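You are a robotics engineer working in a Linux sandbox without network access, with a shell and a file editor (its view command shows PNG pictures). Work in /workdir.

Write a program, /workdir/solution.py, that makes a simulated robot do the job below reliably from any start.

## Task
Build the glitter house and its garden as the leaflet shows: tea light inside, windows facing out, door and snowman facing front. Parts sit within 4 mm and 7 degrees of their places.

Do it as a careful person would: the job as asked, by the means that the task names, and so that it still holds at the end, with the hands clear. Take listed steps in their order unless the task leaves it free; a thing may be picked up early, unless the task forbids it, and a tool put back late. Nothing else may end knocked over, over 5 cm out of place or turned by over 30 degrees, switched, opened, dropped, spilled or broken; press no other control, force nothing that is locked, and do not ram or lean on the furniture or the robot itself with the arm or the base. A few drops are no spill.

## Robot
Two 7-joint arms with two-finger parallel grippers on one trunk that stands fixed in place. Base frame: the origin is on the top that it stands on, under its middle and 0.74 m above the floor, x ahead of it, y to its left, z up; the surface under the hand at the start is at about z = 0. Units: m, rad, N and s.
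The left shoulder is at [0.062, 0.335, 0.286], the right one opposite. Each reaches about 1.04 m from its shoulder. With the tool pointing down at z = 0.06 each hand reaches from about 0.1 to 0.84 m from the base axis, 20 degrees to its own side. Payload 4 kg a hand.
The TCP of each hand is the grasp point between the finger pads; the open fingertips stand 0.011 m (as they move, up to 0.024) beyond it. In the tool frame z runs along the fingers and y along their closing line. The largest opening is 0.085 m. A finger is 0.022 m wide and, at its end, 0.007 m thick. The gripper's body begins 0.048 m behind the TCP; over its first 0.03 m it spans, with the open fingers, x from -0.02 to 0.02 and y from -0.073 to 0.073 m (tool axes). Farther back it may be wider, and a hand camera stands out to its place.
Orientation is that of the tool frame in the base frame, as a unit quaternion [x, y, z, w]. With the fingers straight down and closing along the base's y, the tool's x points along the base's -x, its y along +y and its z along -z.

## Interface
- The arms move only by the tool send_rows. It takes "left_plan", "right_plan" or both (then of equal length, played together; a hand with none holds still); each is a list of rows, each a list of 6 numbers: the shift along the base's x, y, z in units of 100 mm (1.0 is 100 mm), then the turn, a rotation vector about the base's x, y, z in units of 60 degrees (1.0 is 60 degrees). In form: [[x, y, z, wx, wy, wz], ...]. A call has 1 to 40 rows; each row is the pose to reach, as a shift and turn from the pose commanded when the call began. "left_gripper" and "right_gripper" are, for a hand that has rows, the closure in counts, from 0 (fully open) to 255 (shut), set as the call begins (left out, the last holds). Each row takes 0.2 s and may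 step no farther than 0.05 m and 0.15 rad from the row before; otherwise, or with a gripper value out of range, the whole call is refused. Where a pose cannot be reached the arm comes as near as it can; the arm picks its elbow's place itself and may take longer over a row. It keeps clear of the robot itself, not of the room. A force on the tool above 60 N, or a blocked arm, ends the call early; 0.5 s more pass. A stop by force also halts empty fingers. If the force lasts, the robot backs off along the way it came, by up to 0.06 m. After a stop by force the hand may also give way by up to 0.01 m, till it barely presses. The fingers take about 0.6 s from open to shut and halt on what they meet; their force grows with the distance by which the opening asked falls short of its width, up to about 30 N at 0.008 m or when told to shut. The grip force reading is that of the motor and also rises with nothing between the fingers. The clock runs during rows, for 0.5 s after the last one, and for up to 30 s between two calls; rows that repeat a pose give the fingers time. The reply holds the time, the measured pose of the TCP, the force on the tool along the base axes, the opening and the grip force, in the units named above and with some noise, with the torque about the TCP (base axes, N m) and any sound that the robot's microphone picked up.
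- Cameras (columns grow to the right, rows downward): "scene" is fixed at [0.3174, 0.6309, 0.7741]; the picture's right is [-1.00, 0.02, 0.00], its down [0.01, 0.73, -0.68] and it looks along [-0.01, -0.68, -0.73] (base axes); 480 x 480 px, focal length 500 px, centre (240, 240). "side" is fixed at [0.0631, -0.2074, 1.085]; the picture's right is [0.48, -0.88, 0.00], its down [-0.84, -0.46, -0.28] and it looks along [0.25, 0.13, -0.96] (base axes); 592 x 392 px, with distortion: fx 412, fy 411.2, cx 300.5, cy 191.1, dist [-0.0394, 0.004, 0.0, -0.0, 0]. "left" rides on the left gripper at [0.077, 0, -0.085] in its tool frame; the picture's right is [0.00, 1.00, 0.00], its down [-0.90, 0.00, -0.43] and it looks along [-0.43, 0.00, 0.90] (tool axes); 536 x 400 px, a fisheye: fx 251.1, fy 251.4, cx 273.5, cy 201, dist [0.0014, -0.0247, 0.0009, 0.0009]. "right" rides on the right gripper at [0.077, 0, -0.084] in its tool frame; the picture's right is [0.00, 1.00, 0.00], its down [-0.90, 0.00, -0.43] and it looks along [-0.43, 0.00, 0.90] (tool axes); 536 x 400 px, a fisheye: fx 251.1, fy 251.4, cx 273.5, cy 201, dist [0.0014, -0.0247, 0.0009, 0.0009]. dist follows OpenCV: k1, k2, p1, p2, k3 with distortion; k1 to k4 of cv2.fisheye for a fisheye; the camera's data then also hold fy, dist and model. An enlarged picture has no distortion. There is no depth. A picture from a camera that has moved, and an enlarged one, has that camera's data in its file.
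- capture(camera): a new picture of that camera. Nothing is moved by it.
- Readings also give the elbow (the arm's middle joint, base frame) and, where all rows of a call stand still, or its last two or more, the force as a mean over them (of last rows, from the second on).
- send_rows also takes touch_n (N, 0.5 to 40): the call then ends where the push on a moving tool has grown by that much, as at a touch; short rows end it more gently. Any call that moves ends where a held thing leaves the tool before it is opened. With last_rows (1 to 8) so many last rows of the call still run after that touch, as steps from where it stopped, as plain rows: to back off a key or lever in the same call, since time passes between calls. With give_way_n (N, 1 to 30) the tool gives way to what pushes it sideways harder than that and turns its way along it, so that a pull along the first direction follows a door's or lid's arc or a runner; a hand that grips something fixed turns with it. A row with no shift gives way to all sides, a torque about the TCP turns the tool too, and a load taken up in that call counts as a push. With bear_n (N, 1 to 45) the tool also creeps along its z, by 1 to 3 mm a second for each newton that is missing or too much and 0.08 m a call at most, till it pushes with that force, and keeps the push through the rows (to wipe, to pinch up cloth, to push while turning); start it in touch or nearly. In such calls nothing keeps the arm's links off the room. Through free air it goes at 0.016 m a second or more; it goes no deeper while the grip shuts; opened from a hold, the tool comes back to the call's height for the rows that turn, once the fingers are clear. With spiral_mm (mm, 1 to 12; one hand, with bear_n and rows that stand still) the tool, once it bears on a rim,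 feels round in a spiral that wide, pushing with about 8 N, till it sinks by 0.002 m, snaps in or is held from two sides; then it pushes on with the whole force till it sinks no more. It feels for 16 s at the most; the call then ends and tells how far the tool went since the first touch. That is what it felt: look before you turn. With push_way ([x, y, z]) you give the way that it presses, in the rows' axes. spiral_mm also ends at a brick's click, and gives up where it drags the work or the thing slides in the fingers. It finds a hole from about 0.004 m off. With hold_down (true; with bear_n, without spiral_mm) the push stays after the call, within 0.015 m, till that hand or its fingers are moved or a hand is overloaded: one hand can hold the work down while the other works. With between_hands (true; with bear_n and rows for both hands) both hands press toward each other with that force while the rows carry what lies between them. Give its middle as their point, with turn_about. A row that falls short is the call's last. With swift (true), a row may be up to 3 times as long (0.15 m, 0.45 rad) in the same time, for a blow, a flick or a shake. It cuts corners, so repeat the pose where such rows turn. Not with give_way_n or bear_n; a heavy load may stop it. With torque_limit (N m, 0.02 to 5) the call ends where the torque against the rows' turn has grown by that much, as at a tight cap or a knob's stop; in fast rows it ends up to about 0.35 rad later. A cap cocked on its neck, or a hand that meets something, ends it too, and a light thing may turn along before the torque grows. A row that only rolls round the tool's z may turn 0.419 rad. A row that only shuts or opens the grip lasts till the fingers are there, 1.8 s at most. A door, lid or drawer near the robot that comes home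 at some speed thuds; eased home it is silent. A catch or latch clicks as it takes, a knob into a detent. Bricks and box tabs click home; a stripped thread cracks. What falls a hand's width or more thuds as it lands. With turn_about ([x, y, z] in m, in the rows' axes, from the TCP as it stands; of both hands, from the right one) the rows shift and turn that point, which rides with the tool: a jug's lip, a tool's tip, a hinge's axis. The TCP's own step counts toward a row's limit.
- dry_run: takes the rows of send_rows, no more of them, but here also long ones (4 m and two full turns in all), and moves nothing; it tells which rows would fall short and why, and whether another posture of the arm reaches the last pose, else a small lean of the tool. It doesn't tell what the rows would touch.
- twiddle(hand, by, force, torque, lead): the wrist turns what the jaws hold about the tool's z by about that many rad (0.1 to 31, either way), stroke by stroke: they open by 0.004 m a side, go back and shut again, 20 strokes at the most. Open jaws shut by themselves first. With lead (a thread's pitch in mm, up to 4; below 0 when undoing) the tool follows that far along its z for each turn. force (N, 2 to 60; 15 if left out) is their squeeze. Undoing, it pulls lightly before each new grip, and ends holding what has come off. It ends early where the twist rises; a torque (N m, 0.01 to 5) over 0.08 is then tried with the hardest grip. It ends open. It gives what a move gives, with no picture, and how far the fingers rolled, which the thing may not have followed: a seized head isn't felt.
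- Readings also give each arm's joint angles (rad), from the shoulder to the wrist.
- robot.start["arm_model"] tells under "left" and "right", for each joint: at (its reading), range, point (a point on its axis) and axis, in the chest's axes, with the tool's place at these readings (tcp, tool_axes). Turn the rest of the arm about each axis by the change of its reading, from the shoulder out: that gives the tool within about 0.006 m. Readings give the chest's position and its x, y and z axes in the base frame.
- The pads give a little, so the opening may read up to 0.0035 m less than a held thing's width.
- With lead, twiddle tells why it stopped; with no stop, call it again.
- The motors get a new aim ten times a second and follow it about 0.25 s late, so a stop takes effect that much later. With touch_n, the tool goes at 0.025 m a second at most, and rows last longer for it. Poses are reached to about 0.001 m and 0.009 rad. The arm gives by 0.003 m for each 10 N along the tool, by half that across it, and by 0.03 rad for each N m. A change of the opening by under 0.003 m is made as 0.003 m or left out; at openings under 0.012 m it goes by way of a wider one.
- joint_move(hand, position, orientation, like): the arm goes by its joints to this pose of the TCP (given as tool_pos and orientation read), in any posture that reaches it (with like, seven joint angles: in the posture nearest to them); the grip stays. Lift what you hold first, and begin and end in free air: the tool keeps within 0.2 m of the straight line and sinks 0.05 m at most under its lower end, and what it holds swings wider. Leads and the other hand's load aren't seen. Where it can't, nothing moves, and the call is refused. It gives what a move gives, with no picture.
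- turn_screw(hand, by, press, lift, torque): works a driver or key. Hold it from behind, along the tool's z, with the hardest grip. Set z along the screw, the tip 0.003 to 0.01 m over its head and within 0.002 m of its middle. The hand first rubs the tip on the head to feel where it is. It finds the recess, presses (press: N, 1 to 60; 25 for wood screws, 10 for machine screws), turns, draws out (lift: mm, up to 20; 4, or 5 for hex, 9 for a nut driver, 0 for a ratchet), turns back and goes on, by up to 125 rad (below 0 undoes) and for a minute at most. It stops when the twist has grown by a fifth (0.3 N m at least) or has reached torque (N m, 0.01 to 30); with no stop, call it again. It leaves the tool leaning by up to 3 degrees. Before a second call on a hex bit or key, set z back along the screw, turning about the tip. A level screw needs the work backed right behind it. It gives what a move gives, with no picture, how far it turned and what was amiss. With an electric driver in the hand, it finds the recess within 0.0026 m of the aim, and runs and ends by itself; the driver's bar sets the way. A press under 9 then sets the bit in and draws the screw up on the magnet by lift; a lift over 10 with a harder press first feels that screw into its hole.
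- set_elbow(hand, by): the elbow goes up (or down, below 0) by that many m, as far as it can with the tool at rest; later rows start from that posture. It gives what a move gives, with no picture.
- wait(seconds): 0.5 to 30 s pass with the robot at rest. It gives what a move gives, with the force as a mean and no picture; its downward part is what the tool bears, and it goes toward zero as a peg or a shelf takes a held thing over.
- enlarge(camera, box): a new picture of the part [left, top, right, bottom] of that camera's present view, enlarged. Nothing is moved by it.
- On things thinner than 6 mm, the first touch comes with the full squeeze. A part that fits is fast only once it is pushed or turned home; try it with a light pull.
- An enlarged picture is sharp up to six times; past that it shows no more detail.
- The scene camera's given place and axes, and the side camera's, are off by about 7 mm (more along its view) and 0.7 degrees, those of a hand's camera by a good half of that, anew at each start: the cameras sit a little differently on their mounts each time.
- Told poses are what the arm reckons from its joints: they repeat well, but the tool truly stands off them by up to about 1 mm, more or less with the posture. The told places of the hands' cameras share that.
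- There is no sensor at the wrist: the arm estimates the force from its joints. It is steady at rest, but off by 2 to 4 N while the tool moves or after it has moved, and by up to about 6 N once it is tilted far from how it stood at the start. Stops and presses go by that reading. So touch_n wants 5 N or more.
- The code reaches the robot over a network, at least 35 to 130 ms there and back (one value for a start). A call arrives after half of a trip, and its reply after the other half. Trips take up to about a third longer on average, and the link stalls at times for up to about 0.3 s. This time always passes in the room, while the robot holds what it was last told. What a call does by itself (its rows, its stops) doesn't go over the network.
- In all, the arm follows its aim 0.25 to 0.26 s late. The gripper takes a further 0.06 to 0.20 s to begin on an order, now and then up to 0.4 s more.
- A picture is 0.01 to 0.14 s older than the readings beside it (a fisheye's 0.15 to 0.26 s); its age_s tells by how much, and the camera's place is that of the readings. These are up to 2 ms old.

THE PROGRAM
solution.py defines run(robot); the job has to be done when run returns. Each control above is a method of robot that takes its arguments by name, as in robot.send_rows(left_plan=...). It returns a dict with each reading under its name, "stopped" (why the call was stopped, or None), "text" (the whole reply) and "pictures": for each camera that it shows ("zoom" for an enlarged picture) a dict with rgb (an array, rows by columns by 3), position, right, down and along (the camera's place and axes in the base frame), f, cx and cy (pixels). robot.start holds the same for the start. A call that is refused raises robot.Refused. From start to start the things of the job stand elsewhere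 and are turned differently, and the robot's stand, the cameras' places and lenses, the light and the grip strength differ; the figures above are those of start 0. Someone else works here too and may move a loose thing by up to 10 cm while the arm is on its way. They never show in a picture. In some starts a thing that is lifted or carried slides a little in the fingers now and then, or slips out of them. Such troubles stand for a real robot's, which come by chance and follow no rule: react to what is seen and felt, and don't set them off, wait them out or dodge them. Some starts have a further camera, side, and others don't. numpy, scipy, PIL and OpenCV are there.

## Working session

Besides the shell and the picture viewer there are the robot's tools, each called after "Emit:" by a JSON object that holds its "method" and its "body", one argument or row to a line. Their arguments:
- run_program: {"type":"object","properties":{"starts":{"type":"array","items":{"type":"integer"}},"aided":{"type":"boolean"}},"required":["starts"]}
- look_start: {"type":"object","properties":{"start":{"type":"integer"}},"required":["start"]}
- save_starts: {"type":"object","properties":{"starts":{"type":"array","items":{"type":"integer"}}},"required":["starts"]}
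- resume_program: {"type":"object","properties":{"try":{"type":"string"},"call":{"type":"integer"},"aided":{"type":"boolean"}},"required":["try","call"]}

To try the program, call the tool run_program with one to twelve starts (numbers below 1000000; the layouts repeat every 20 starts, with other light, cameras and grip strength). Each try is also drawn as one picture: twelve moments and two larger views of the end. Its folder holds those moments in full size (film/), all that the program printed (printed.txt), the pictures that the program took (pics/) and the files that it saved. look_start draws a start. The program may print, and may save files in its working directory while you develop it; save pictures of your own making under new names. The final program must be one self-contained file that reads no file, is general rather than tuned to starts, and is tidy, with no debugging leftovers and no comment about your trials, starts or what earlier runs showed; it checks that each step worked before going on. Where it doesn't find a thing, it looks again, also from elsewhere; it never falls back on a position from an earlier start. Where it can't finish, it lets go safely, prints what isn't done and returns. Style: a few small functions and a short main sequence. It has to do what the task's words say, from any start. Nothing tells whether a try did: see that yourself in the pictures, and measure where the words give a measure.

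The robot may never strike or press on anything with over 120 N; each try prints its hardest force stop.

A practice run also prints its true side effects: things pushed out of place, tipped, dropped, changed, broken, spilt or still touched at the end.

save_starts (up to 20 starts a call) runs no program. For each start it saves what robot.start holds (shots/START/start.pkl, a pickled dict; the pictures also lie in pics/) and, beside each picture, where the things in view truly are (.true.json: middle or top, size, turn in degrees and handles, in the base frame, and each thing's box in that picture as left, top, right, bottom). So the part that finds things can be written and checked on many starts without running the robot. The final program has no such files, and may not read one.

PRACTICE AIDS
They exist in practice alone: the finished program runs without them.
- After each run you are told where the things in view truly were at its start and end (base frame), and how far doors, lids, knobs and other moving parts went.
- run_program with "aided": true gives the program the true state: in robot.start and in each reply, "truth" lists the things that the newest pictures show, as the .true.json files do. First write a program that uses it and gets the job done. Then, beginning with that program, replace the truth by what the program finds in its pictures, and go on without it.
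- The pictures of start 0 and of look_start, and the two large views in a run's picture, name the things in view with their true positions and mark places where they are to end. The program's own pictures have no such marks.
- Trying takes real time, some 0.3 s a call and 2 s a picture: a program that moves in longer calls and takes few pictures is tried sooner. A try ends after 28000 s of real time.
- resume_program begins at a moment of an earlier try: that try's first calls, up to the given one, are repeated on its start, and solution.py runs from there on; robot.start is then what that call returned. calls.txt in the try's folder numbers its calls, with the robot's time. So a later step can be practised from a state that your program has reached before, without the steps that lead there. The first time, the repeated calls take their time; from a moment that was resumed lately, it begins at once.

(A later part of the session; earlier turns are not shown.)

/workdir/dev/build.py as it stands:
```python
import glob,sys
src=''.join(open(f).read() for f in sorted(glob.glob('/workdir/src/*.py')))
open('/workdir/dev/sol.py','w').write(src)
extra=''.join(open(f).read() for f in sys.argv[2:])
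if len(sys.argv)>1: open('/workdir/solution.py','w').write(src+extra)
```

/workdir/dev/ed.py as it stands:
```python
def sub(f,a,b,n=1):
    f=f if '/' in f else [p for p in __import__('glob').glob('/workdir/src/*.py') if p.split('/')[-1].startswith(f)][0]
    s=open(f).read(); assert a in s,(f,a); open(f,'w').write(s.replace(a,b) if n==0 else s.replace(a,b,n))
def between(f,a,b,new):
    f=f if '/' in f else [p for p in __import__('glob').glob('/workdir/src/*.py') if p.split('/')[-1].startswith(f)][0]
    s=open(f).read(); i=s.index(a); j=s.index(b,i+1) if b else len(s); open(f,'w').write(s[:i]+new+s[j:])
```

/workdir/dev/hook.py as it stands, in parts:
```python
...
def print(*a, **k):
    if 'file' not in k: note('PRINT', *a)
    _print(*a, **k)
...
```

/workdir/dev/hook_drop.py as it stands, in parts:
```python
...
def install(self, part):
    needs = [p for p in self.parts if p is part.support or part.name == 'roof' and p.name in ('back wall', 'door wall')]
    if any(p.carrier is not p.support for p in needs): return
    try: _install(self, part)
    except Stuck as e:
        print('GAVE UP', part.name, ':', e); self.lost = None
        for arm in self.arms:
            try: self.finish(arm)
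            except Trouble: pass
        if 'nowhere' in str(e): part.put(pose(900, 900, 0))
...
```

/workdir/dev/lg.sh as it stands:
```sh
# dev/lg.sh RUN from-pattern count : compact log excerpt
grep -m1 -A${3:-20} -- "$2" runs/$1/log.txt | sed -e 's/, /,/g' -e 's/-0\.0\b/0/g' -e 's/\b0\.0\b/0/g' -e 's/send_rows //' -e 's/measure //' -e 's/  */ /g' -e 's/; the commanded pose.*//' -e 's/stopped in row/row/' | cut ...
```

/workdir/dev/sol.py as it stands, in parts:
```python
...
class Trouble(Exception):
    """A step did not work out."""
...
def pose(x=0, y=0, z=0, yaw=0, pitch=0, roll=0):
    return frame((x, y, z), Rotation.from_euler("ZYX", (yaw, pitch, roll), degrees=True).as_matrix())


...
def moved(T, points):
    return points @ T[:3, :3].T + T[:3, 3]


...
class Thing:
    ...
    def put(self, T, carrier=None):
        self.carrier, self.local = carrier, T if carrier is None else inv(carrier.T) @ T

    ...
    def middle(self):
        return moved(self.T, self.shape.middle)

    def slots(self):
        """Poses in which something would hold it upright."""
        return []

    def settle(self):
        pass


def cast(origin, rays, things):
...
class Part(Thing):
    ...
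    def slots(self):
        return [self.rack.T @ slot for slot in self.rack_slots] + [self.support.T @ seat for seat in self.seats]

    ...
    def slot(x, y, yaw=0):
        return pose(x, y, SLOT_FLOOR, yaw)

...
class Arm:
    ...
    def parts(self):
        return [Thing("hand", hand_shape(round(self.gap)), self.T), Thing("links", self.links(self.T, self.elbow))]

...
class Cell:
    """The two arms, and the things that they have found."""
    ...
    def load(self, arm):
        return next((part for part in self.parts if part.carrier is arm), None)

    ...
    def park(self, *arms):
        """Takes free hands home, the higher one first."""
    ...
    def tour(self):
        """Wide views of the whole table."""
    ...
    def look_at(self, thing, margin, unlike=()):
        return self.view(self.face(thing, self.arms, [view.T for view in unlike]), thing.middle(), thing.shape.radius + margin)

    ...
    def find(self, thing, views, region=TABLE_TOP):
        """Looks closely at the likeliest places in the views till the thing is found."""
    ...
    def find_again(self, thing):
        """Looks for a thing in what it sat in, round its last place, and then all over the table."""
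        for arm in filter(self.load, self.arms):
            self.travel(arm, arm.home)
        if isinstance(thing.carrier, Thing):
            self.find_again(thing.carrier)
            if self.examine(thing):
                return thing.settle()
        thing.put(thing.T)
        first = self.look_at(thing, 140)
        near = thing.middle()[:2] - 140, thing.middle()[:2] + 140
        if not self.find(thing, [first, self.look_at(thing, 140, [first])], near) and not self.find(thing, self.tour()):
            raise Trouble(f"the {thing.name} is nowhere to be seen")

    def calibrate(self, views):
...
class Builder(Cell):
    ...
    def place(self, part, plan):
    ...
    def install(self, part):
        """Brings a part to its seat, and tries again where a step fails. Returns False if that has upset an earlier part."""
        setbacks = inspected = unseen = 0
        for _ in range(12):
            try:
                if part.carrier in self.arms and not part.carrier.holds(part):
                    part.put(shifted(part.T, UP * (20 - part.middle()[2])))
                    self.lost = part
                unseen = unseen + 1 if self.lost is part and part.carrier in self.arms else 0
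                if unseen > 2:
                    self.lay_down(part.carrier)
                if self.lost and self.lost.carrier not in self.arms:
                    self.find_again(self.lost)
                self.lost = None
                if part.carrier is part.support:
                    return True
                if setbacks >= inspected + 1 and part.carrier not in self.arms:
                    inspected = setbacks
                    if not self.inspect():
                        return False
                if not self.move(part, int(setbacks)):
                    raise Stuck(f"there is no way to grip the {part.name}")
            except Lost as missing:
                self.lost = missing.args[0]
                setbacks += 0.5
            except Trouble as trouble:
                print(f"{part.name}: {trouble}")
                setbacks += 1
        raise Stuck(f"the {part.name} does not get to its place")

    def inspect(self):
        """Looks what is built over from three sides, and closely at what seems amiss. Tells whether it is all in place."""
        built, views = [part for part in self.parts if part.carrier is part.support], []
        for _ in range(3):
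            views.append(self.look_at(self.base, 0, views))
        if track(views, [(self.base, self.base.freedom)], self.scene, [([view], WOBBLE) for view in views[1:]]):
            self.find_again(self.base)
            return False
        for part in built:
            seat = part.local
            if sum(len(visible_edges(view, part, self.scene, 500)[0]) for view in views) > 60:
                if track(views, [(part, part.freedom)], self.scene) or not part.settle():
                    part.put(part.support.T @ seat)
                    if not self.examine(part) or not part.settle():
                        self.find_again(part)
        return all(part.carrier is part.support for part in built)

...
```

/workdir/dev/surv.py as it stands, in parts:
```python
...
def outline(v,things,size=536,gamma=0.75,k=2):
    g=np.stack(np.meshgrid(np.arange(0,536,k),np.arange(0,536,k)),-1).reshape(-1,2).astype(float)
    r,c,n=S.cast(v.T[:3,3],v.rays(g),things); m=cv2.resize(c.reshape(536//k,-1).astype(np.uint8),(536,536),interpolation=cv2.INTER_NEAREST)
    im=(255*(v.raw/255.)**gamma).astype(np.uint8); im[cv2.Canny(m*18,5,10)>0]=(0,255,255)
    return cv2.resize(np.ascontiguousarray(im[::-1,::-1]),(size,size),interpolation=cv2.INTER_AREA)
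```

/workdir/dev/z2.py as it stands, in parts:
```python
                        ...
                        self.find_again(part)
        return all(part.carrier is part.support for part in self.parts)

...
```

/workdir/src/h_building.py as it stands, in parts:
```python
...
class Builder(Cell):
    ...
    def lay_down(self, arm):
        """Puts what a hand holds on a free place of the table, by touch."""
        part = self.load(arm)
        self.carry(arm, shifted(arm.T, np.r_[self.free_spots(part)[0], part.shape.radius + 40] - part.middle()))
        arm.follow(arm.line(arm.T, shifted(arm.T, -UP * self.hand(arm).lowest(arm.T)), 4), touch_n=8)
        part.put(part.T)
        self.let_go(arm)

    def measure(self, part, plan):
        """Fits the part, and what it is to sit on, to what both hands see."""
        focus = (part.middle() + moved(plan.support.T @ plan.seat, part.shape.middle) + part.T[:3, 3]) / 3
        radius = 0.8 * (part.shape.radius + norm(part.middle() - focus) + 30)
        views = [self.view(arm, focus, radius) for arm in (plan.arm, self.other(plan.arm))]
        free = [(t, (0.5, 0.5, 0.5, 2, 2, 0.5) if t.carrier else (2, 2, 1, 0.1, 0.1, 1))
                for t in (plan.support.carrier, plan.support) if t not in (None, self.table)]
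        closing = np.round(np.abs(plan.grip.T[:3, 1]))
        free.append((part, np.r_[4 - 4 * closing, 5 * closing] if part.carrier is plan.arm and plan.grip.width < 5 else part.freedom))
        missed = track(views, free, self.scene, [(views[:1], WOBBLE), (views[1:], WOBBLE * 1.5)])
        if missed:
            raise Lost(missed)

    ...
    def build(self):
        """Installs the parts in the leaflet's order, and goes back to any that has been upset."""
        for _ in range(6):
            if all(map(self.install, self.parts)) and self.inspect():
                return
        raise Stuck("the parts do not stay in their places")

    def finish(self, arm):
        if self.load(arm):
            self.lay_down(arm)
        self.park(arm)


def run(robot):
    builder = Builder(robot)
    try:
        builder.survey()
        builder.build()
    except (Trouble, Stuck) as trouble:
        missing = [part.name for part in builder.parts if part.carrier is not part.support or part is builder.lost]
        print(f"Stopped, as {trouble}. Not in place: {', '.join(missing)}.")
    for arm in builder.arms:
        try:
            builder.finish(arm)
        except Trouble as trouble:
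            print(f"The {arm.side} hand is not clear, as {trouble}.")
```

Emit:
{"method": "run_program", "body": {
  "starts": [7,3,12,13,15,9],
  "aided": true
}}

```text
start 7: the program ran to its end; ended at 767 s after 429 calls; force stops 0; side effects: none; picture: runs/031_start7/film.png
truly, at the start (base frame, m): snowy base middle [0.309, 0.018, 0.013], turned -90.0 degrees; battery tea light middle [0.258, 0.213, 0.037], turned 19.0 degrees; door wall middle [0.367, 0.351, 0.066], turned -86.0 degrees; back wall middle [0.423, 0.355, 0.066], turned -86.0 degrees; side wall middle [0.378, 0.24, 0.042], turned -86.0 degrees; side wall middle [0.43, 0.243, 0.042], turned -86.0 degrees; house roof middle [0.404, -0.351, 0.059], turned -152.0 degrees; green tree half middle [0.253, -0.227, 0.057], turned -90.0 degrees; teal tree half middle [0.365, -0.227, 0.057], turned -90.0 degrees; green tree half middle [0.309, -0.227, 0.057], turned -90.0 degrees; teal tree half middle [0.421, -0.227, 0.057], turned -90.0 degrees; picket fence middle [0.256, 0.344, 0.029], turned -86.0 degrees; picket fence middle [0.311, 0.348, 0.029], turned -86.0 degrees; snowman body middle [0.285, -0.443, 0.025], turned 152.0 degrees; snowman head middle [0.178, -0.4, 0.015], turned 128.0 degrees; street lamp middle [0.263, -0.383, 0.053], turned -90.0 degrees
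truly, at the end (base frame, m): snowy base middle [0.309, 0.018, 0.013], turned -90.0 degrees; battery tea light middle [0.341, 0.017, 0.04], turned 100.0 degrees; door wall middle [0.303, 0.018, 0.067], turned -90.0 degrees; back wall middle [0.375, 0.017, 0.067], turned 90.0 degrees; side wall middle [0.341, 0.06, 0.043], turned 180.0 degrees; side wall middle [0.341, -0.025, 0.043], turned -1.0 degrees; house roof middle [0.341, 0.017, 0.115], turned -91.0 degrees; green tree half middle [0.253, -0.227, 0.057], turned -90.0 degrees; teal tree half middle [0.365, -0.227, 0.057], turned -90.0 degrees; green tree half middle [0.309, -0.227, 0.057], turned -90.0 degrees; teal tree half middle [0.421, -0.227, 0.057], turned -90.0 degrees; picket fence middle [0.257, 0.344, 0.029], turned -86.0 degrees; picket fence middle [0.312, 0.348, 0.029], turned -86.0 degrees; snowman body middle [0.285, -0.443, 0.025], turned 152.0 degrees; snowman head middle [0.178, -0.4, 0.015], turned 128.0 degrees; street lamp middle [0.263, -0.383, 0.053], turned -90.0 degrees
roof: knock drill
Stopped, as drill over. Not in place: left green tree half, right green tree half, left teal tree half, right teal tree half, street lamp, snowman body, snowman head, left fence, right fence.

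start 3: the program ran to its end; ended at 1825 s after 978 calls; force stops 0; side effects: none; picture: runs/031_start3/film.png
truly, at the start (base frame, m): snowy base middle [0.37, -0.002, 0.013], turned -91.0 degrees; battery tea light middle [0.279, 0.19, 0.037], turned -97.0 degrees; door wall middle [0.384, 0.344, 0.066], turned -91.0 degrees; back wall middle [0.44, 0.344, 0.066], turned -91.0 degrees; side wall middle [0.386, 0.232, 0.042], turned -91.0 degrees; side wall middle [0.438, 0.232, 0.042], turned -91.0 degrees; house roof middle [0.396, -0.37, 0.059], turned -132.0 degrees; green tree half middle [0.253, -0.227, 0.057], turned -90.0 degrees; teal tree half middle [0.365, -0.227, 0.057], turned -90.0 degrees; green tree half middle [0.309, -0.227, 0.057], turned -90.0 degrees; teal tree half middle [0.421, -0.227, 0.057], turned -90.0 degrees; picket fence middle [0.273, 0.346, 0.029], turned -91.0 degrees; picket fence middle [0.328, 0.345, 0.029], turned -91.0 degrees; snowman body middle [0.066, -0.192, 0.025], turned -136.0 degrees; snowman head middle [0.169, -0.153, 0.015], turned 36.0 degrees; street lamp middle [0.263, -0.383, 0.053], turned -90.0 degrees
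truly, at the end (base frame, m): snowy base middle [0.37, -0.003, 0.013], turned -91.0 degrees; battery tea light middle [0.402, -0.003, 0.04], turned -20.0 degrees; door wall middle [0.364, -0.02, 0.052], turned 6.0 degrees; back wall middle [0.434, -0.003, 0.067], turned 89.0 degrees; side wall middle [0.402, 0.039, 0.043], turned 179.0 degrees; side wall middle [0.401, -0.046, 0.043], turned -1.0 degrees; house roof middle [0.162, 0.039, 0.041], turned -1.0 degrees; green tree half middle [0.253, -0.227, 0.057], turned -90.0 degrees; teal tree half middle [0.365, -0.227, 0.057], turned -90.0 degrees; green tree half middle [0.309, -0.227, 0.057], turned -90.0 degrees; teal tree half middle [0.421, -0.227, 0.057], turned -90.0 degrees; picket fence middle [0.271, 0.346, 0.029], turned -91.0 degrees; picket fence middle [0.326, 0.345, 0.029], turned -91.0 degrees; snowman body middle [0.066, -0.192, 0.025], turned -136.0 degrees; snowman head middle [0.169, -0.153, 0.015], turned 36.0 degrees; street lamp middle [0.263, -0.383, 0.053], turned -90.0 degrees
roof: knock drill
roof: the door wall is nowhere to be seen
roof: it catches on its way in
roof: it catches on its way in
roof: the tea light is nowhere to be seen
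roof: it catches on its way in
roof: it catches on its way in
Stopped, as the roof does not get to its place. Not in place: tea light, door wall, roof, left green tree half, right green tree half, left teal tree half, right teal tree half, street lamp, snowman body, snowman head, left fence, right fence.

start 12: the program ran to its end; ended at 736 s after 406 calls; force stops 0; side effects: none; picture: runs/031_start12/film.png
truly, at the start (base frame, m): snowy base middle [0.332, -0.004, 0.013], turned -104.0 degrees; battery tea light middle [0.271, 0.197, 0.037], turned 27.0 degrees; door wall middle [0.374, 0.345, 0.066], turned -90.0 degrees; back wall middle [0.43, 0.345, 0.066], turned -90.0 degrees; side wall middle [0.378, 0.233, 0.042], turned -90.0 degrees; side wall middle [0.43, 0.233, 0.042], turned -90.0 degrees; house roof middle [0.43, -0.344, 0.059], turned 136.0 degrees; green tree half middle [0.253, -0.227, 0.057], turned -90.0 degrees; teal tree half middle [0.365, -0.227, 0.057], turned -90.0 degrees; green tree half middle [0.309, -0.227, 0.057], turned -90.0 degrees; teal tree half middle [0.421, -0.227, 0.057], turned -90.0 degrees; picket fence middle [0.263, 0.345, 0.029], turned -90.0 degrees; picket fence middle [0.318, 0.345, 0.029], turned -90.0 degrees; snowman body middle [0.138, -0.342, 0.025], turned -10.0 degrees; snowman head middle [0.236, -0.313, 0.033], turned 88.0 degrees; street lamp middle [0.263, -0.383, 0.053], turned -90.0 degrees
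truly, at the end (base frame, m): snowy base middle [0.332, -0.004, 0.013], turned -103.0 degrees; battery tea light middle [0.363, -0.011, 0.04], turned 112.0 degrees; door wall middle [0.326, -0.002, 0.067], turned -103.0 degrees; back wall middle [0.396, -0.019, 0.067], turned 77.0 degrees; side wall middle [0.373, 0.03, 0.043], turned 167.0 degrees; side wall middle [0.353, -0.052, 0.043], turned -13.0 degrees; house roof middle [0.363, -0.011, 0.115], turned -104.0 degrees; green tree half middle [0.253, -0.227, 0.057], turned -90.0 degrees; teal tree half middle [0.365, -0.227, 0.057], turned -90.0 degrees; green tree half middle [0.309, -0.227, 0.057], turned -90.0 degrees; teal tree half middle [0.421, -0.227, 0.057], turned -90.0 degrees; picket fence middle [0.263, 0.345, 0.029], turned -90.0 degrees; picket fence middle [0.318, 0.345, 0.029], turned -90.0 degrees; snowman body middle [0.138, -0.342, 0.025], turned -10.0 degrees; snowman head middle [0.236, -0.313, 0.033], turned 88.0 degrees; street lamp middle [0.263, -0.383, 0.053], turned -90.0 degrees
roof: knock drill
Stopped, as drill over. Not in place: left green tree half, right green tree half, left teal tree half, right teal tree half, street lamp, snowman body, snowman head, left fence, right fence.

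start 13: the program ran to its end; ended at 1457 s after 714 calls; force stops 0; side effects: none; picture: runs/031_start13/film.png
truly, at the start (base frame, m): snowy base middle [0.309, -0.008, 0.013], turned -86.0 degrees; battery tea light middle [0.227, 0.21, 0.037], turned 138.0 degrees; door wall middle [0.324, 0.345, 0.066], turned -90.0 degrees; back wall middle [0.38, 0.345, 0.066], turned -90.0 degrees; side wall middle [0.328, 0.233, 0.042], turned -90.0 degrees; side wall middle [0.38, 0.233, 0.042], turned -90.0 degrees; house roof middle [0.332, -0.367, 0.059], turned 179.0 degrees; green tree half middle [0.196, -0.231, 0.057], turned -87.0 degrees; teal tree half middle [0.307, -0.225, 0.057], turned -87.0 degrees; green tree half middle [0.252, -0.228, 0.057], turned -87.0 degrees; teal tree half middle [0.363, -0.223, 0.057], turned -87.0 degrees; picket fence middle [0.213, 0.345, 0.029], turned -90.0 degrees; picket fence middle [0.268, 0.345, 0.029], turned -90.0 degrees; snowman body middle [0.17, -0.062, 0.025], turned -159.0 degrees; snowman head middle [0.244, -0.47, 0.015], turned 177.0 degrees; street lamp middle [0.213, -0.386, 0.053], turned -87.0 degrees
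truly, at the end (base frame, m): snowy base middle [0.309, -0.008, 0.013], turned -87.0 degrees; battery tea light middle [0.341, -0.006, 0.04], turned -38.0 degrees; door wall middle [0.257, -0.076, 0.027], turned 3.0 degrees; back wall middle [0.372, -0.004, 0.067], turned 93.0 degrees; side wall middle [0.338, 0.035, 0.043], turned -177.0 degrees; side wall middle [0.343, -0.047, 0.043], turned 3.0 degrees; house roof middle [0.34, -0.007, 0.112], turned -87.0 degrees; green tree half middle [0.196, -0.231, 0.057], turned -87.0 degrees; teal tree half middle [0.307, -0.225, 0.057], turned -87.0 degrees; green tree half middle [0.252, -0.228, 0.057], turned -87.0 degrees; teal tree half middle [0.363, -0.223, 0.057], turned -87.0 degrees; picket fence middle [0.213, 0.345, 0.029], turned -90.0 degrees; picket fence middle [0.268, 0.345, 0.029], turned -90.0 degrees; snowman body middle [0.17, -0.062, 0.025], turned -159.0 degrees; snowman head middle [0.244, -0.47, 0.015], turned 177.0 degrees; street lamp middle [0.213, -0.386, 0.053], turned -87.0 degrees
roof: knock drill
roof: the door wall is nowhere to be seen
Stopped, as the roof does not get to its place. Not in place: door wall, roof, left green tree half, right green tree half, left teal tree half, right teal tree half, street lamp, snowman body, snowman head, left fence, right fence.

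start 15: the program ran to its end; ended at 703 s after 408 calls; force stops 0; side effects: none; picture: runs/031_start15/film.png
truly, at the start (base frame, m): snowy base middle [0.355, 0.05, 0.013], turned -82.0 degrees; battery tea light middle [0.305, 0.259, 0.037], turned -141.0 degrees; door wall middle [0.373, 0.401, 0.066], turned -83.0 degrees; back wall middle [0.428, 0.408, 0.066], turned -83.0 degrees; side wall middle [0.39, 0.29, 0.042], turned -83.0 degrees; side wall middle [0.442, 0.297, 0.042], turned -83.0 degrees; house roof middle [0.429, -0.322, 0.049], turned 172.0 degrees; green tree half middle [0.253, -0.177, 0.057], turned -90.0 degrees; teal tree half middle [0.365, -0.177, 0.057], turned -90.0 degrees; green tree half middle [0.309, -0.177, 0.057], turned -90.0 degrees; teal tree half middle [0.421, -0.177, 0.057], turned -90.0 degrees; picket fence middle [0.263, 0.387, 0.029], turned -83.0 degrees; picket fence middle [0.317, 0.394, 0.029], turned -83.0 degrees; snowman body middle [0.188, -0.107, 0.025], turned 65.0 degrees; snowman head middle [0.27, -0.377, 0.015], turned 30.0 degrees; street lamp middle [0.263, -0.333, 0.053], turned -90.0 degrees
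truly, at the end (base frame, m): snowy base middle [0.355, 0.05, 0.013], turned -82.0 degrees; battery tea light middle [0.387, 0.054, 0.04], turned -77.0 degrees; door wall middle [0.349, 0.05, 0.067], turned -81.0 degrees; back wall middle [0.418, 0.06, 0.067], turned 98.0 degrees; side wall middle [0.38, 0.097, 0.043], turned -172.0 degrees; side wall middle [0.393, 0.013, 0.043], turned 8.0 degrees; house roof middle [0.386, 0.055, 0.115], turned -82.0 degrees; green tree half middle [0.253, -0.177, 0.057], turned -90.0 degrees; teal tree half middle [0.365, -0.177, 0.057], turned -90.0 degrees; green tree half middle [0.309, -0.177, 0.057], turned -90.0 degrees; teal tree half middle [0.421, -0.177, 0.057], turned -90.0 degrees; picket fence middle [0.263, 0.387, 0.029], turned -83.0 degrees; picket fence middle [0.318, 0.394, 0.029], turned -83.0 degrees; snowman body middle [0.188, -0.107, 0.025], turned 65.0 degrees; snowman head middle [0.27, -0.377, 0.015], turned 30.0 degrees; street lamp middle [0.263, -0.333, 0.053], turned -90.0 degrees
roof: knock drill
Stopped, as drill over. Not in place: left green tree half, right green tree half, left teal tree half, right teal tree half, street lamp, snowman body, snowman head, left fence, right fence.

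start 9: the program ran to its end; ended at 691 s after 407 calls; force stops 0; side effects: none; picture: runs/031_start9/film.png
truly, at the start (base frame, m): snowy base middle [0.309, -0.108, 0.013], turned -74.0 degrees; battery tea light middle [0.231, 0.115, 0.037], turned -104.0 degrees; door wall middle [0.372, 0.246, 0.066], turned -94.0 degrees; back wall middle [0.428, 0.242, 0.066], turned -94.0 degrees; side wall middle [0.367, 0.134, 0.042], turned -94.0 degrees; side wall middle [0.419, 0.13, 0.042], turned -94.0 degrees; house roof middle [0.457, -0.454, 0.049], turned -164.0 degrees; green tree half middle [0.253, -0.327, 0.057], turned -90.0 degrees; teal tree half middle [0.365, -0.327, 0.057], turned -90.0 degrees; green tree half middle [0.309, -0.327, 0.057], turned -90.0 degrees; teal tree half middle [0.421, -0.327, 0.057], turned -90.0 degrees; picket fence middle [0.261, 0.255, 0.029], turned -94.0 degrees; picket fence middle [0.316, 0.25, 0.029], turned -94.0 degrees; snowman body middle [0.181, -0.496, 0.025], turned 82.0 degrees; snowman head middle [0.468, -0.303, 0.015], turned 121.0 degrees; street lamp middle [0.263, -0.483, 0.053], turned -90.0 degrees
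truly, at the end (base frame, m): snowy base middle [0.309, -0.108, 0.013], turned -74.0 degrees; battery tea light middle [0.341, -0.1, 0.04], turned -109.0 degrees; door wall middle [0.303, -0.11, 0.067], turned -74.0 degrees; back wall middle [0.373, -0.09, 0.067], turned 106.0 degrees; side wall middle [0.328, -0.059, 0.043], turned -164.0 degrees; side wall middle [0.351, -0.141, 0.043], turned 16.0 degrees; house roof middle [0.339, -0.1, 0.115], turned -74.0 degrees; green tree half middle [0.253, -0.327, 0.057], turned -90.0 degrees; teal tree half middle [0.365, -0.327, 0.057], turned -90.0 degrees; green tree half middle [0.309, -0.327, 0.057], turned -90.0 degrees; teal tree half middle [0.421, -0.327, 0.057], turned -90.0 degrees; picket fence middle [0.261, 0.255, 0.029], turned -94.0 degrees; picket fence middle [0.316, 0.25, 0.029], turned -94.0 degrees; snowman body middle [0.181, -0.496, 0.025], turned 82.0 degrees; snowman head middle [0.468, -0.303, 0.015], turned 121.0 degrees; street lamp middle [0.263, -0.483, 0.053], turned -90.0 degrees
roof: knock drill
Stopped, as drill over. Not in place: left green tree half, right green tree half, left teal tree half, right teal tree half, street lamp, snowman body, snowman head, left fence, right fence.
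```

```bash
cd /workdir; for s in 7 12 15 9 3 13; do echo == $s; grep "KNOCKED\|inspect [TF]\|find_again\|choose.*wall" runs/031_start$s/log.txt | sed -n '5,12p' | sed -e "s/, /,/g" -e "s/('side wall[^)]*)//g" | cut -c1-150; done; bash dev/lg.sh 031_start13 "inspect" 26 190
```

```text
== 7
 287  507.3 KNOCKED [('door wall',[0.303,0.014,0.073],9),('back wall',[0.375,0.017,0.067],0),,]
 344  602.7 find_again door wall
 344  602.7 inspect False
 349  622.6 choose door wall left on base lean 10/0 grip [0.0,0.0,89.0]
== 12
 272  491.5 KNOCKED [('door wall',[0.326,-0.004,0.073],10),('back wall',[0.396,-0.02,0.067],0),,]
 330  596.7 find_again door wall
 330  596.7 inspect False
 335  616.5 choose door wall right on base lean 10/0 grip [0.0,0.0,89.0]
== 15
 275  485.2 KNOCKED [('door wall',[0.349,0.05,0.067],0),('back wall',[0.415,0.099,0.081],42),,]
 335  590.1 find_again back wall
 335  590.1 inspect False
 338  600.4 choose back wall left on base lean 42/0 grip [0.0,0.0,89.0]
== 9
 272  473.8 KNOCKED [('door wall',[0.303,-0.11,0.067],0),('back wall',[0.374,-0.088,0.073],10),,]
 331  563.9 find_again back wall
 331  563.9 inspect False
 334  574.3 choose back wall right on base lean 10/0 grip [0.0,0.0,89.0]
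== 3
 279  508.8 KNOCKED [('door wall',[0.363,-0.048,0.08],48),('back wall',[0.436,-0.003,0.067],0),,]
 427  882.9 find_again RAISED Trouble the door wall is nowhere to be seen
 442  916.6 inspect True
 550 1062.2 inspect True
 760 1528.9 find_again RAISED Trouble the tea light is nowhere to be seen
 772 1553.6 inspect True
 881 1699.0 inspect True
== 13
 276  514.3 KNOCKED [('door wall',[0.304,-0.055,0.079],51),('back wall',[0.377,-0.004,0.067],2),,]
 415  894.0 find_again RAISED Trouble the door wall is nowhere to be seen
 430  931.2 inspect True
 450  980.2 find_again roof
 530 1159.5 find_again roof
 542 1185.4 inspect True
 312 564.1 #49 inspect base 0.84 d[0.1,1.5,0,0,0,0.1] true[-1.3,0.7,-0.4] y-86.0/-86 t0/0.1
 312 564.1 #49 inspect tea light 0.76 d[-0.8,0.3,0.3,0.6,1.2,0] true[-1.2,1.2,0.7] y-38.0/-86 t0/1.3
 312 564.1 #49 inspect back wall 0.85 d[-0.2,0,-0.5,2.1,0.1,-0.3] true[-1.3,0.2,0.5] y94.0/93 t2/2.1
 312 564.1 #49 inspect door wall 0.26 d[-0.9,-0.8,-1.4,-0.5,0.3,-2.6] true[0.1,-46.7,13.4] y-85.0/-89 t51/0.5
 312 564.1 #49 inspect!WIDE door wall 0.29 d[-1.2,-3.1,-7.7,-0.7,10.1,-10.9] true[2.5,-37.3,20.5] y-85.0/-97 t51/10.1
 316 575.4 fit_closely #50 examine door wall 0.4 1v False col 0.92 [294.8,-8.7,35.5,-28.9,-9.1,-157.1] true[-8.7,-60.1,-11.7] y-85.0/-160 t51/21.5
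 319 580.6 fit_closely #51 examine door wall 0.32 2v False col 0.62 [283.8,50.2,78.9,112.9,43.1,-9.9] true[11.2,-56.5,33.4] y-85.0/28 t51/120.5
 325 590.4 spot #52 door wall -0.15 [446.1,-96.6,22.8,7.3,-26.0,-5.1]
 331 612.5 fit_closely #53 examine door wall 0.6 1v False col 0.77 [400.4,-113.2,17.2,-9.6,13.2,-86.3] true[-107.6,60.3,3.2] y-85.0/-87 t51/14.8
 334 620.0 fit_closely #54 examine door wall 0.44 2v False col 0.33 [397.9,-72.3,88.0,97.1,96.7,15.5] true[-126.9,37.7,36.3] y-85.0/83 t51/136.0
 334 620.0 spot #54 door wall 0.01 [413.5,-15.7,40.6,-96.5,48.2,10.1]
 337 640.4 fit_closely #55 examine door wall 0.69 1v True col 0.98 [444.0,101.6,44.4,59.7,82.4,-71.6] true[-142.9,-97.0,36.6] y-85.0/174 t51/92.7
 341 652.9 fit_closely #56 examine door wall 0.67 2v False col 0.80 [443.4,39.2,6.7,7.5,11.0,96.9] true[-155.0,-97.7,14.8] y-85.0/97 t51/11.8
 341 652.9 spot #56 door wall -0.07 [462.5,-33.0,27.7,31.1,-78.0,-51.6]
 344 674.6 fit_closely #57 examine door wall 0.45 1v False col 0.35 [402.6,-72.7,65.6,-13.8,153.8,78.4] true[-101.3,-28.2,51.3] y-85.0/-175 t51/125.8
 348 688.0 fit_closely #58 examine door wall 0.27 2v False col 0.49 [378.5,-73.0,67.4,-88.8,-105.4,-78.9] true[-88.6,-32.3,40.4] y-85.0/121 t51/117.1
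 374 730.5 joint_move left gap 84.8 0 F [0.4,1.1,0.3] z 329.7 
 395 755.8 spot #58 door wall 0.55 [326.0,-491.9,23.7,4.0,15.4,-2.0]
 398 790.5 fit_closely #59 examine door wall 0.66 1v False col 0.00 [359.2,-522.2,66.9,15.9,-139.4,-60.7] true[-25.8,432.0,50.3] y-85.0/-157 t51/126.3
 402 802.9 fit_closely #60 examine door wall 0.3 2v False col 0.75 [304.3,-449.5,25.0,56.1,39.5,23.6] true[-41.8,433.1,35.2] y-85.0/40 t51/68.1
 402 802.9 spot #60 door wall 0.31 [312.4,-473.8,0.6,13.5,10.0,19.5]
 405 838.2 fit_closely #61 examine door wall 0.61 1v False col 0.88 [348.2,-509.7,6.3,21.8,-45.0,-117.1] true[-9.9,430.1,30.6] y-85.0/-124 t51/41.2
 408 847.8 fit_closely #62 examine door wall 0.25 2v False col 0.64 [310.2,-418.4,5.4,77.2,4.0,1.9] true[-10.3,422.2,64.4] y-85.0/4 t51/77.3
 408 847.8 spot #62 door wall 0.46 [348.3,-497.6,32.4,-5.2,-39.2,-15.5]
 412 885.9 fit_closely #63 examine door wall 0.58 1v False col 0.69 [302.0,-425.5,11.0,89.5,-8.6,3.5] true[4.9,430.0,71.8] y-85.0/-3 t51/89.9
 415 894.0 fit_closely #64 examine door wall 0.47 2v False col 0.53 [297.6,-418.4,3.2,90.1,3.1,1.4] true[3.4,422.8,79.9] y-85.0/3 t51/90.1
 415 894.0 find_again RAISED Trouble the door wall is nowhere to be seen
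```

```bash
cd /workdir/dev; grep -n "def pose" -A6 ../src/a_geometry.py; cat > _e.py <<'EOF'
from ed import *
sub('b','''    def slots(self):
        return [self.rack.T @ slot for slot in self.rack_slots] + [self.support.T @ seat for seat in self.seats]
''','''    def slots(self):
        """Its poses in all places that take it; a part with a foot may also have tipped over the end of its slot."""
        places = [self.rack.T @ slot for slot in self.rack_slots] + [self.support.T @ seat for seat in self.seats]
        foot = self.shape.outline[self.shape.outline[:, 2] < 0.1, 0].max()
        tipped = [pose(way * (foot - 12 * np.tan(np.radians(tilt))), pitch=way * tilt) @ pose(-way * foot)
                  for way in (1, -1) for tilt in range(8, 64, 3) if self.rack and foot > 10]
        return places + [place @ tip for place in places for tip in tipped]
''')
sub('f','''        thing.put(thing.T)
        first = self.look_at(thing, 140)
        near = thing.middle()[:2] - 140, thing.middle()[:2] + 140
        if not self.find(thing, [first, self.look_at(thing, 140, [first])], near) and not self.find(thing, self.tour()):
            raise Trouble(f"the {thing.name} is nowhere to be seen")
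''','''        self.lost, last, near = thing, thing.T, (thing.middle()[:2] - 140, thing.middle()[:2] + 140)
        thing.put(last)
        first = self.look_at(thing, 140)
        if not self.find(thing, [first, self.look_at(thing, 140, [first])], near) and not self.find(thing, self.tour()):
            thing.put(last)
            raise Trouble(f"the {thing.name} is nowhere to be seen")
        self.lost = None
''')
sub('h','''                if setbacks >= inspected + 1 and part.carrier not in self.arms:
                    inspected = setbacks
                    if not self.inspect():
                        return False
''','''                if setbacks >= inspected + 1 and part.carrier not in self.arms:
                    inspected = setbacks
                    self.inspect()
                if any(earlier.carrier is not earlier.support for earlier in self.parts[:self.parts.index(part)]):
                    return False
''')
EOF
python3 _e.py; python3 build.py x hook.py hook_knock.py; python3 - <<'EOF'
import sol as S, numpy as np, pickle
class R: start=pickle.load(open('/workdir/shots/0/start.pkl','rb'))
c=S.Cell(R)
for p in c.parts: print(p.name,len(p.slots()),end='; ')
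w=c.parts[1]; print([np.round(S.moved(T,w.shape.middle)-S.moved(w.slots()[2],w.shape.middle)).tolist() for T in w.slots()[-19::4]])
EOF
```

```text
46:def pose(x=0, y=0, z=0, yaw=0, pitch=0, roll=0):
47-    return frame((x, y, z), Rotation.from_euler("ZYX", (yaw, pitch, roll), degrees=True).as_matrix())
48-
49-
50-def nudge(d):
51-    """The pose of a shift d[:3] and a rotation vector d[3:]."""
52-    return frame(d[:3], cv2.Rodrigues(np.radians(d[3:]))[0])
--
199:    def pose_on(self, other):
200-        return self.local if self.carrier is other else self.carrier.pose_on(other) @ self.local
201-
202-    def middle(self):
203-        return moved(self.T, self.shape.middle)
204-
205-    def slots(self):
tea light 12; back wall 117; door wall 117; left wall 117; right wall 117; roof 1; left green tree half 156; right green tree half 156; left teal tree half 156; right teal tree half 156; street lamp 6; snowman body 12; snowman head 1; left fence 312; right fence 312; [[7.0, 0.0, 6.0], [19.0, 0.0, 12.0], [31.0, 0.0, 15.0], [42.0, 0.0, 15.0], [51.0, 0.0, 11.0]]
```

```bash
cd /workdir/dev; cat > _e.py <<'EOF'
from ed import *
sub('b','if self.rack and foot > 10]','if self.rack and foot > 20]')
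sub('b','a part with a foot may','a part with a long foot may')
sub('h','''self.parts[:self.parts.index(part)]):
                    return False
''','''self.parts[:self.parts.index(part)]):
                    for arm in self.arms:
                        self.put_away(arm)
                    return False
''')
sub('h','''    def finish(self, arm):
        if self.load(arm):
            self.lay_down(arm)
        self.park(arm)

''','')
sub('h','''    def measure(self''','''    def put_away(self, arm):
        if self.load(arm):
            self.lay_down(arm)
        self.park(arm)

    def measure(self''')
sub('h','builder.finish(arm)','builder.put_away(arm)')
sub('h','''do not stay in their places")


def''','''do not stay in their places")


def''') if False else None
EOF
python3 _e.py; sed -i 's/self.finish(arm)/self.put_away(arm)/' hook_drop.py; grep -n "finish" fake.py hook*.py; python3 build.py x hook.py hook_knock.py; tail -32 ../src/h_building.py
```

```text
            self.find_again(self.base)
            return False
        for part in built:
            seat = part.local
            if sum(len(visible_edges(view, part, self.scene, 500)[0]) for view in views) > 60:
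                if track(views, [(part, part.freedom)], self.scene) or not part.settle():
                    part.put(part.support.T @ seat)
                    if not self.examine(part) or not part.settle():
                        self.find_again(part)
        return all(part.carrier is part.support for part in built)

    def build(self):
        """Installs the parts in the leaflet's order, and goes back to any that has been upset."""
        for _ in range(6):
            if all(map(self.install, self.parts)) and self.inspect():
                return
        raise Stuck("the parts do not stay in their places")


def run(robot):
    builder = Builder(robot)
    try:
        builder.survey()
        builder.build()
    except (Trouble, Stuck) as trouble:
        missing = [part.name for part in builder.parts if part.carrier is not part.support or part is builder.lost]
        print(f"Stopped, as {trouble}. Not in place: {', '.join(missing)}.")
    for arm in builder.arms:
        try:
            builder.put_away(arm)
        except Trouble as trouble:
            print(f"The {arm.side} hand is not clear, as {trouble}.")
```

Emit:
{"method": "run_program", "body": {
  "starts": [3,13],
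  "aided": true
}}

```text
start 3: the program ran to its end; ended at 794 s after 423 calls; force stops 0; side effects: none; picture: runs/032_start3/film.png
truly, at the start (base frame, m): snowy base middle [0.37, -0.002, 0.013], turned -91.0 degrees; battery tea light middle [0.279, 0.19, 0.037], turned -97.0 degrees; door wall middle [0.384, 0.344, 0.066], turned -91.0 degrees; back wall middle [0.44, 0.344, 0.066], turned -91.0 degrees; side wall middle [0.386, 0.232, 0.042], turned -91.0 degrees; side wall middle [0.438, 0.232, 0.042], turned -91.0 degrees; house roof middle [0.396, -0.37, 0.059], turned -132.0 degrees; green tree half middle [0.253, -0.227, 0.057], turned -90.0 degrees; teal tree half middle [0.365, -0.227, 0.057], turned -90.0 degrees; green tree half middle [0.309, -0.227, 0.057], turned -90.0 degrees; teal tree half middle [0.421, -0.227, 0.057], turned -90.0 degrees; picket fence middle [0.273, 0.346, 0.029], turned -91.0 degrees; picket fence middle [0.328, 0.345, 0.029], turned -91.0 degrees; snowman body middle [0.066, -0.192, 0.025], turned -136.0 degrees; snowman head middle [0.169, -0.153, 0.015], turned 36.0 degrees; street lamp middle [0.263, -0.383, 0.053], turned -90.0 degrees
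truly, at the end (base frame, m): snowy base middle [0.37, -0.002, 0.013], turned -91.0 degrees; battery tea light middle [0.402, -0.003, 0.04], turned -35.0 degrees; door wall middle [0.364, -0.002, 0.067], turned -91.0 degrees; back wall middle [0.436, -0.003, 0.067], turned 89.0 degrees; side wall middle [0.403, 0.04, 0.043], turned 179.0 degrees; side wall middle [0.401, -0.045, 0.043], turned -1.0 degrees; house roof middle [0.402, -0.003, 0.115], turned -91.0 degrees; green tree half middle [0.253, -0.227, 0.057], turned -90.0 degrees; teal tree half middle [0.365, -0.227, 0.057], turned -90.0 degrees; green tree half middle [0.309, -0.227, 0.057], turned -90.0 degrees; teal tree half middle [0.421, -0.227, 0.057], turned -90.0 degrees; picket fence middle [0.271, 0.346, 0.029], turned -91.0 degrees; picket fence middle [0.326, 0.345, 0.029], turned -91.0 degrees; snowman body middle [0.066, -0.192, 0.025], turned -136.0 degrees; snowman head middle [0.169, -0.153, 0.015], turned 36.0 degrees; street lamp middle [0.263, -0.383, 0.053], turned -90.0 degrees
roof: knock drill
Stopped, as drill over. Not in place: left green tree half, right green tree half, left teal tree half, right teal tree half, street lamp, snowman body, snowman head, left fence, right fence.

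start 13: the program ran to its end; ended at 756 s after 406 calls; force stops 0; side effects: none; picture: runs/032_start13/film.png
truly, at the start (base frame, m): snowy base middle [0.309, -0.008, 0.013], turned -86.0 degrees; battery tea light middle [0.227, 0.21, 0.037], turned 138.0 degrees; door wall middle [0.324, 0.345, 0.066], turned -90.0 degrees; back wall middle [0.38, 0.345, 0.066], turned -90.0 degrees; side wall middle [0.328, 0.233, 0.042], turned -90.0 degrees; side wall middle [0.38, 0.233, 0.042], turned -90.0 degrees; house roof middle [0.332, -0.367, 0.059], turned 179.0 degrees; green tree half middle [0.196, -0.231, 0.057], turned -87.0 degrees; teal tree half middle [0.307, -0.225, 0.057], turned -87.0 degrees; green tree half middle [0.252, -0.228, 0.057], turned -87.0 degrees; teal tree half middle [0.363, -0.223, 0.057], turned -87.0 degrees; picket fence middle [0.213, 0.345, 0.029], turned -90.0 degrees; picket fence middle [0.268, 0.345, 0.029], turned -90.0 degrees; snowman body middle [0.17, -0.062, 0.025], turned -159.0 degrees; snowman head middle [0.244, -0.47, 0.015], turned 177.0 degrees; street lamp middle [0.213, -0.386, 0.053], turned -87.0 degrees
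truly, at the end (base frame, m): snowy base middle [0.309, -0.008, 0.013], turned -86.0 degrees; battery tea light middle [0.341, -0.005, 0.04], turned 91.0 degrees; door wall middle [0.302, -0.008, 0.066], turned -86.0 degrees; back wall middle [0.376, -0.003, 0.067], turned 94.0 degrees; side wall middle [0.338, 0.037, 0.043], turned -176.0 degrees; side wall middle [0.344, -0.048, 0.043], turned 4.0 degrees; house roof middle [0.342, -0.005, 0.115], turned -87.0 degrees; green tree half middle [0.196, -0.231, 0.057], turned -87.0 degrees; teal tree half middle [0.307, -0.225, 0.057], turned -87.0 degrees; green tree half middle [0.252, -0.228, 0.057], turned -87.0 degrees; teal tree half middle [0.363, -0.223, 0.057], turned -87.0 degrees; picket fence middle [0.213, 0.345, 0.029], turned -90.0 degrees; picket fence middle [0.268, 0.345, 0.029], turned -90.0 degrees; snowman body middle [0.17, -0.062, 0.025], turned -159.0 degrees; snowman head middle [0.244, -0.47, 0.015], turned 177.0 degrees; street lamp middle [0.213, -0.386, 0.053], turned -87.0 degrees
roof: knock drill
Stopped, as drill over. Not in place: left green tree half, right green tree half, left teal tree half, right teal tree half, street lamp, snowman body, snowman head, left fence, right fence.
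```

```bash
cd /workdir/dev; cat > _e.py <<'EOF'
from ed import *
sub('h','''        """Looks what is built over from three sides, and closely at what seems amiss. Tells whether it is all in place."""
        built, views = [part for part in self.parts if part.carrier is part.support], []
''','''        """Looks at what is built from three sides, and closely at what seems amiss. Tells whether the model is complete."""
        views = []
''')
sub('h','        for part in built:\n','        for part in [part for part in self.parts if part.carrier is part.support]:\n')
sub('h','part.support for part in built)','part.support for part in self.parts)')
EOF
python3 _e.py; python3 build.py x hook.py; ls ../runs/028_start140 ../runs/028_start140/film | tr '\n' ' '
```

```text
../runs/028_start140: calls.txt film film.png pics printed.txt solution.py  ../runs/028_start140/film: 00_0s.png 01_48s.png 02_119s.png 03_179s.png 04_259s.png 05_364s.png 06_456s.png 07_633s.png 08_879s.png 09_1081s.png 10_1264s.png 11_1459s.png 
```

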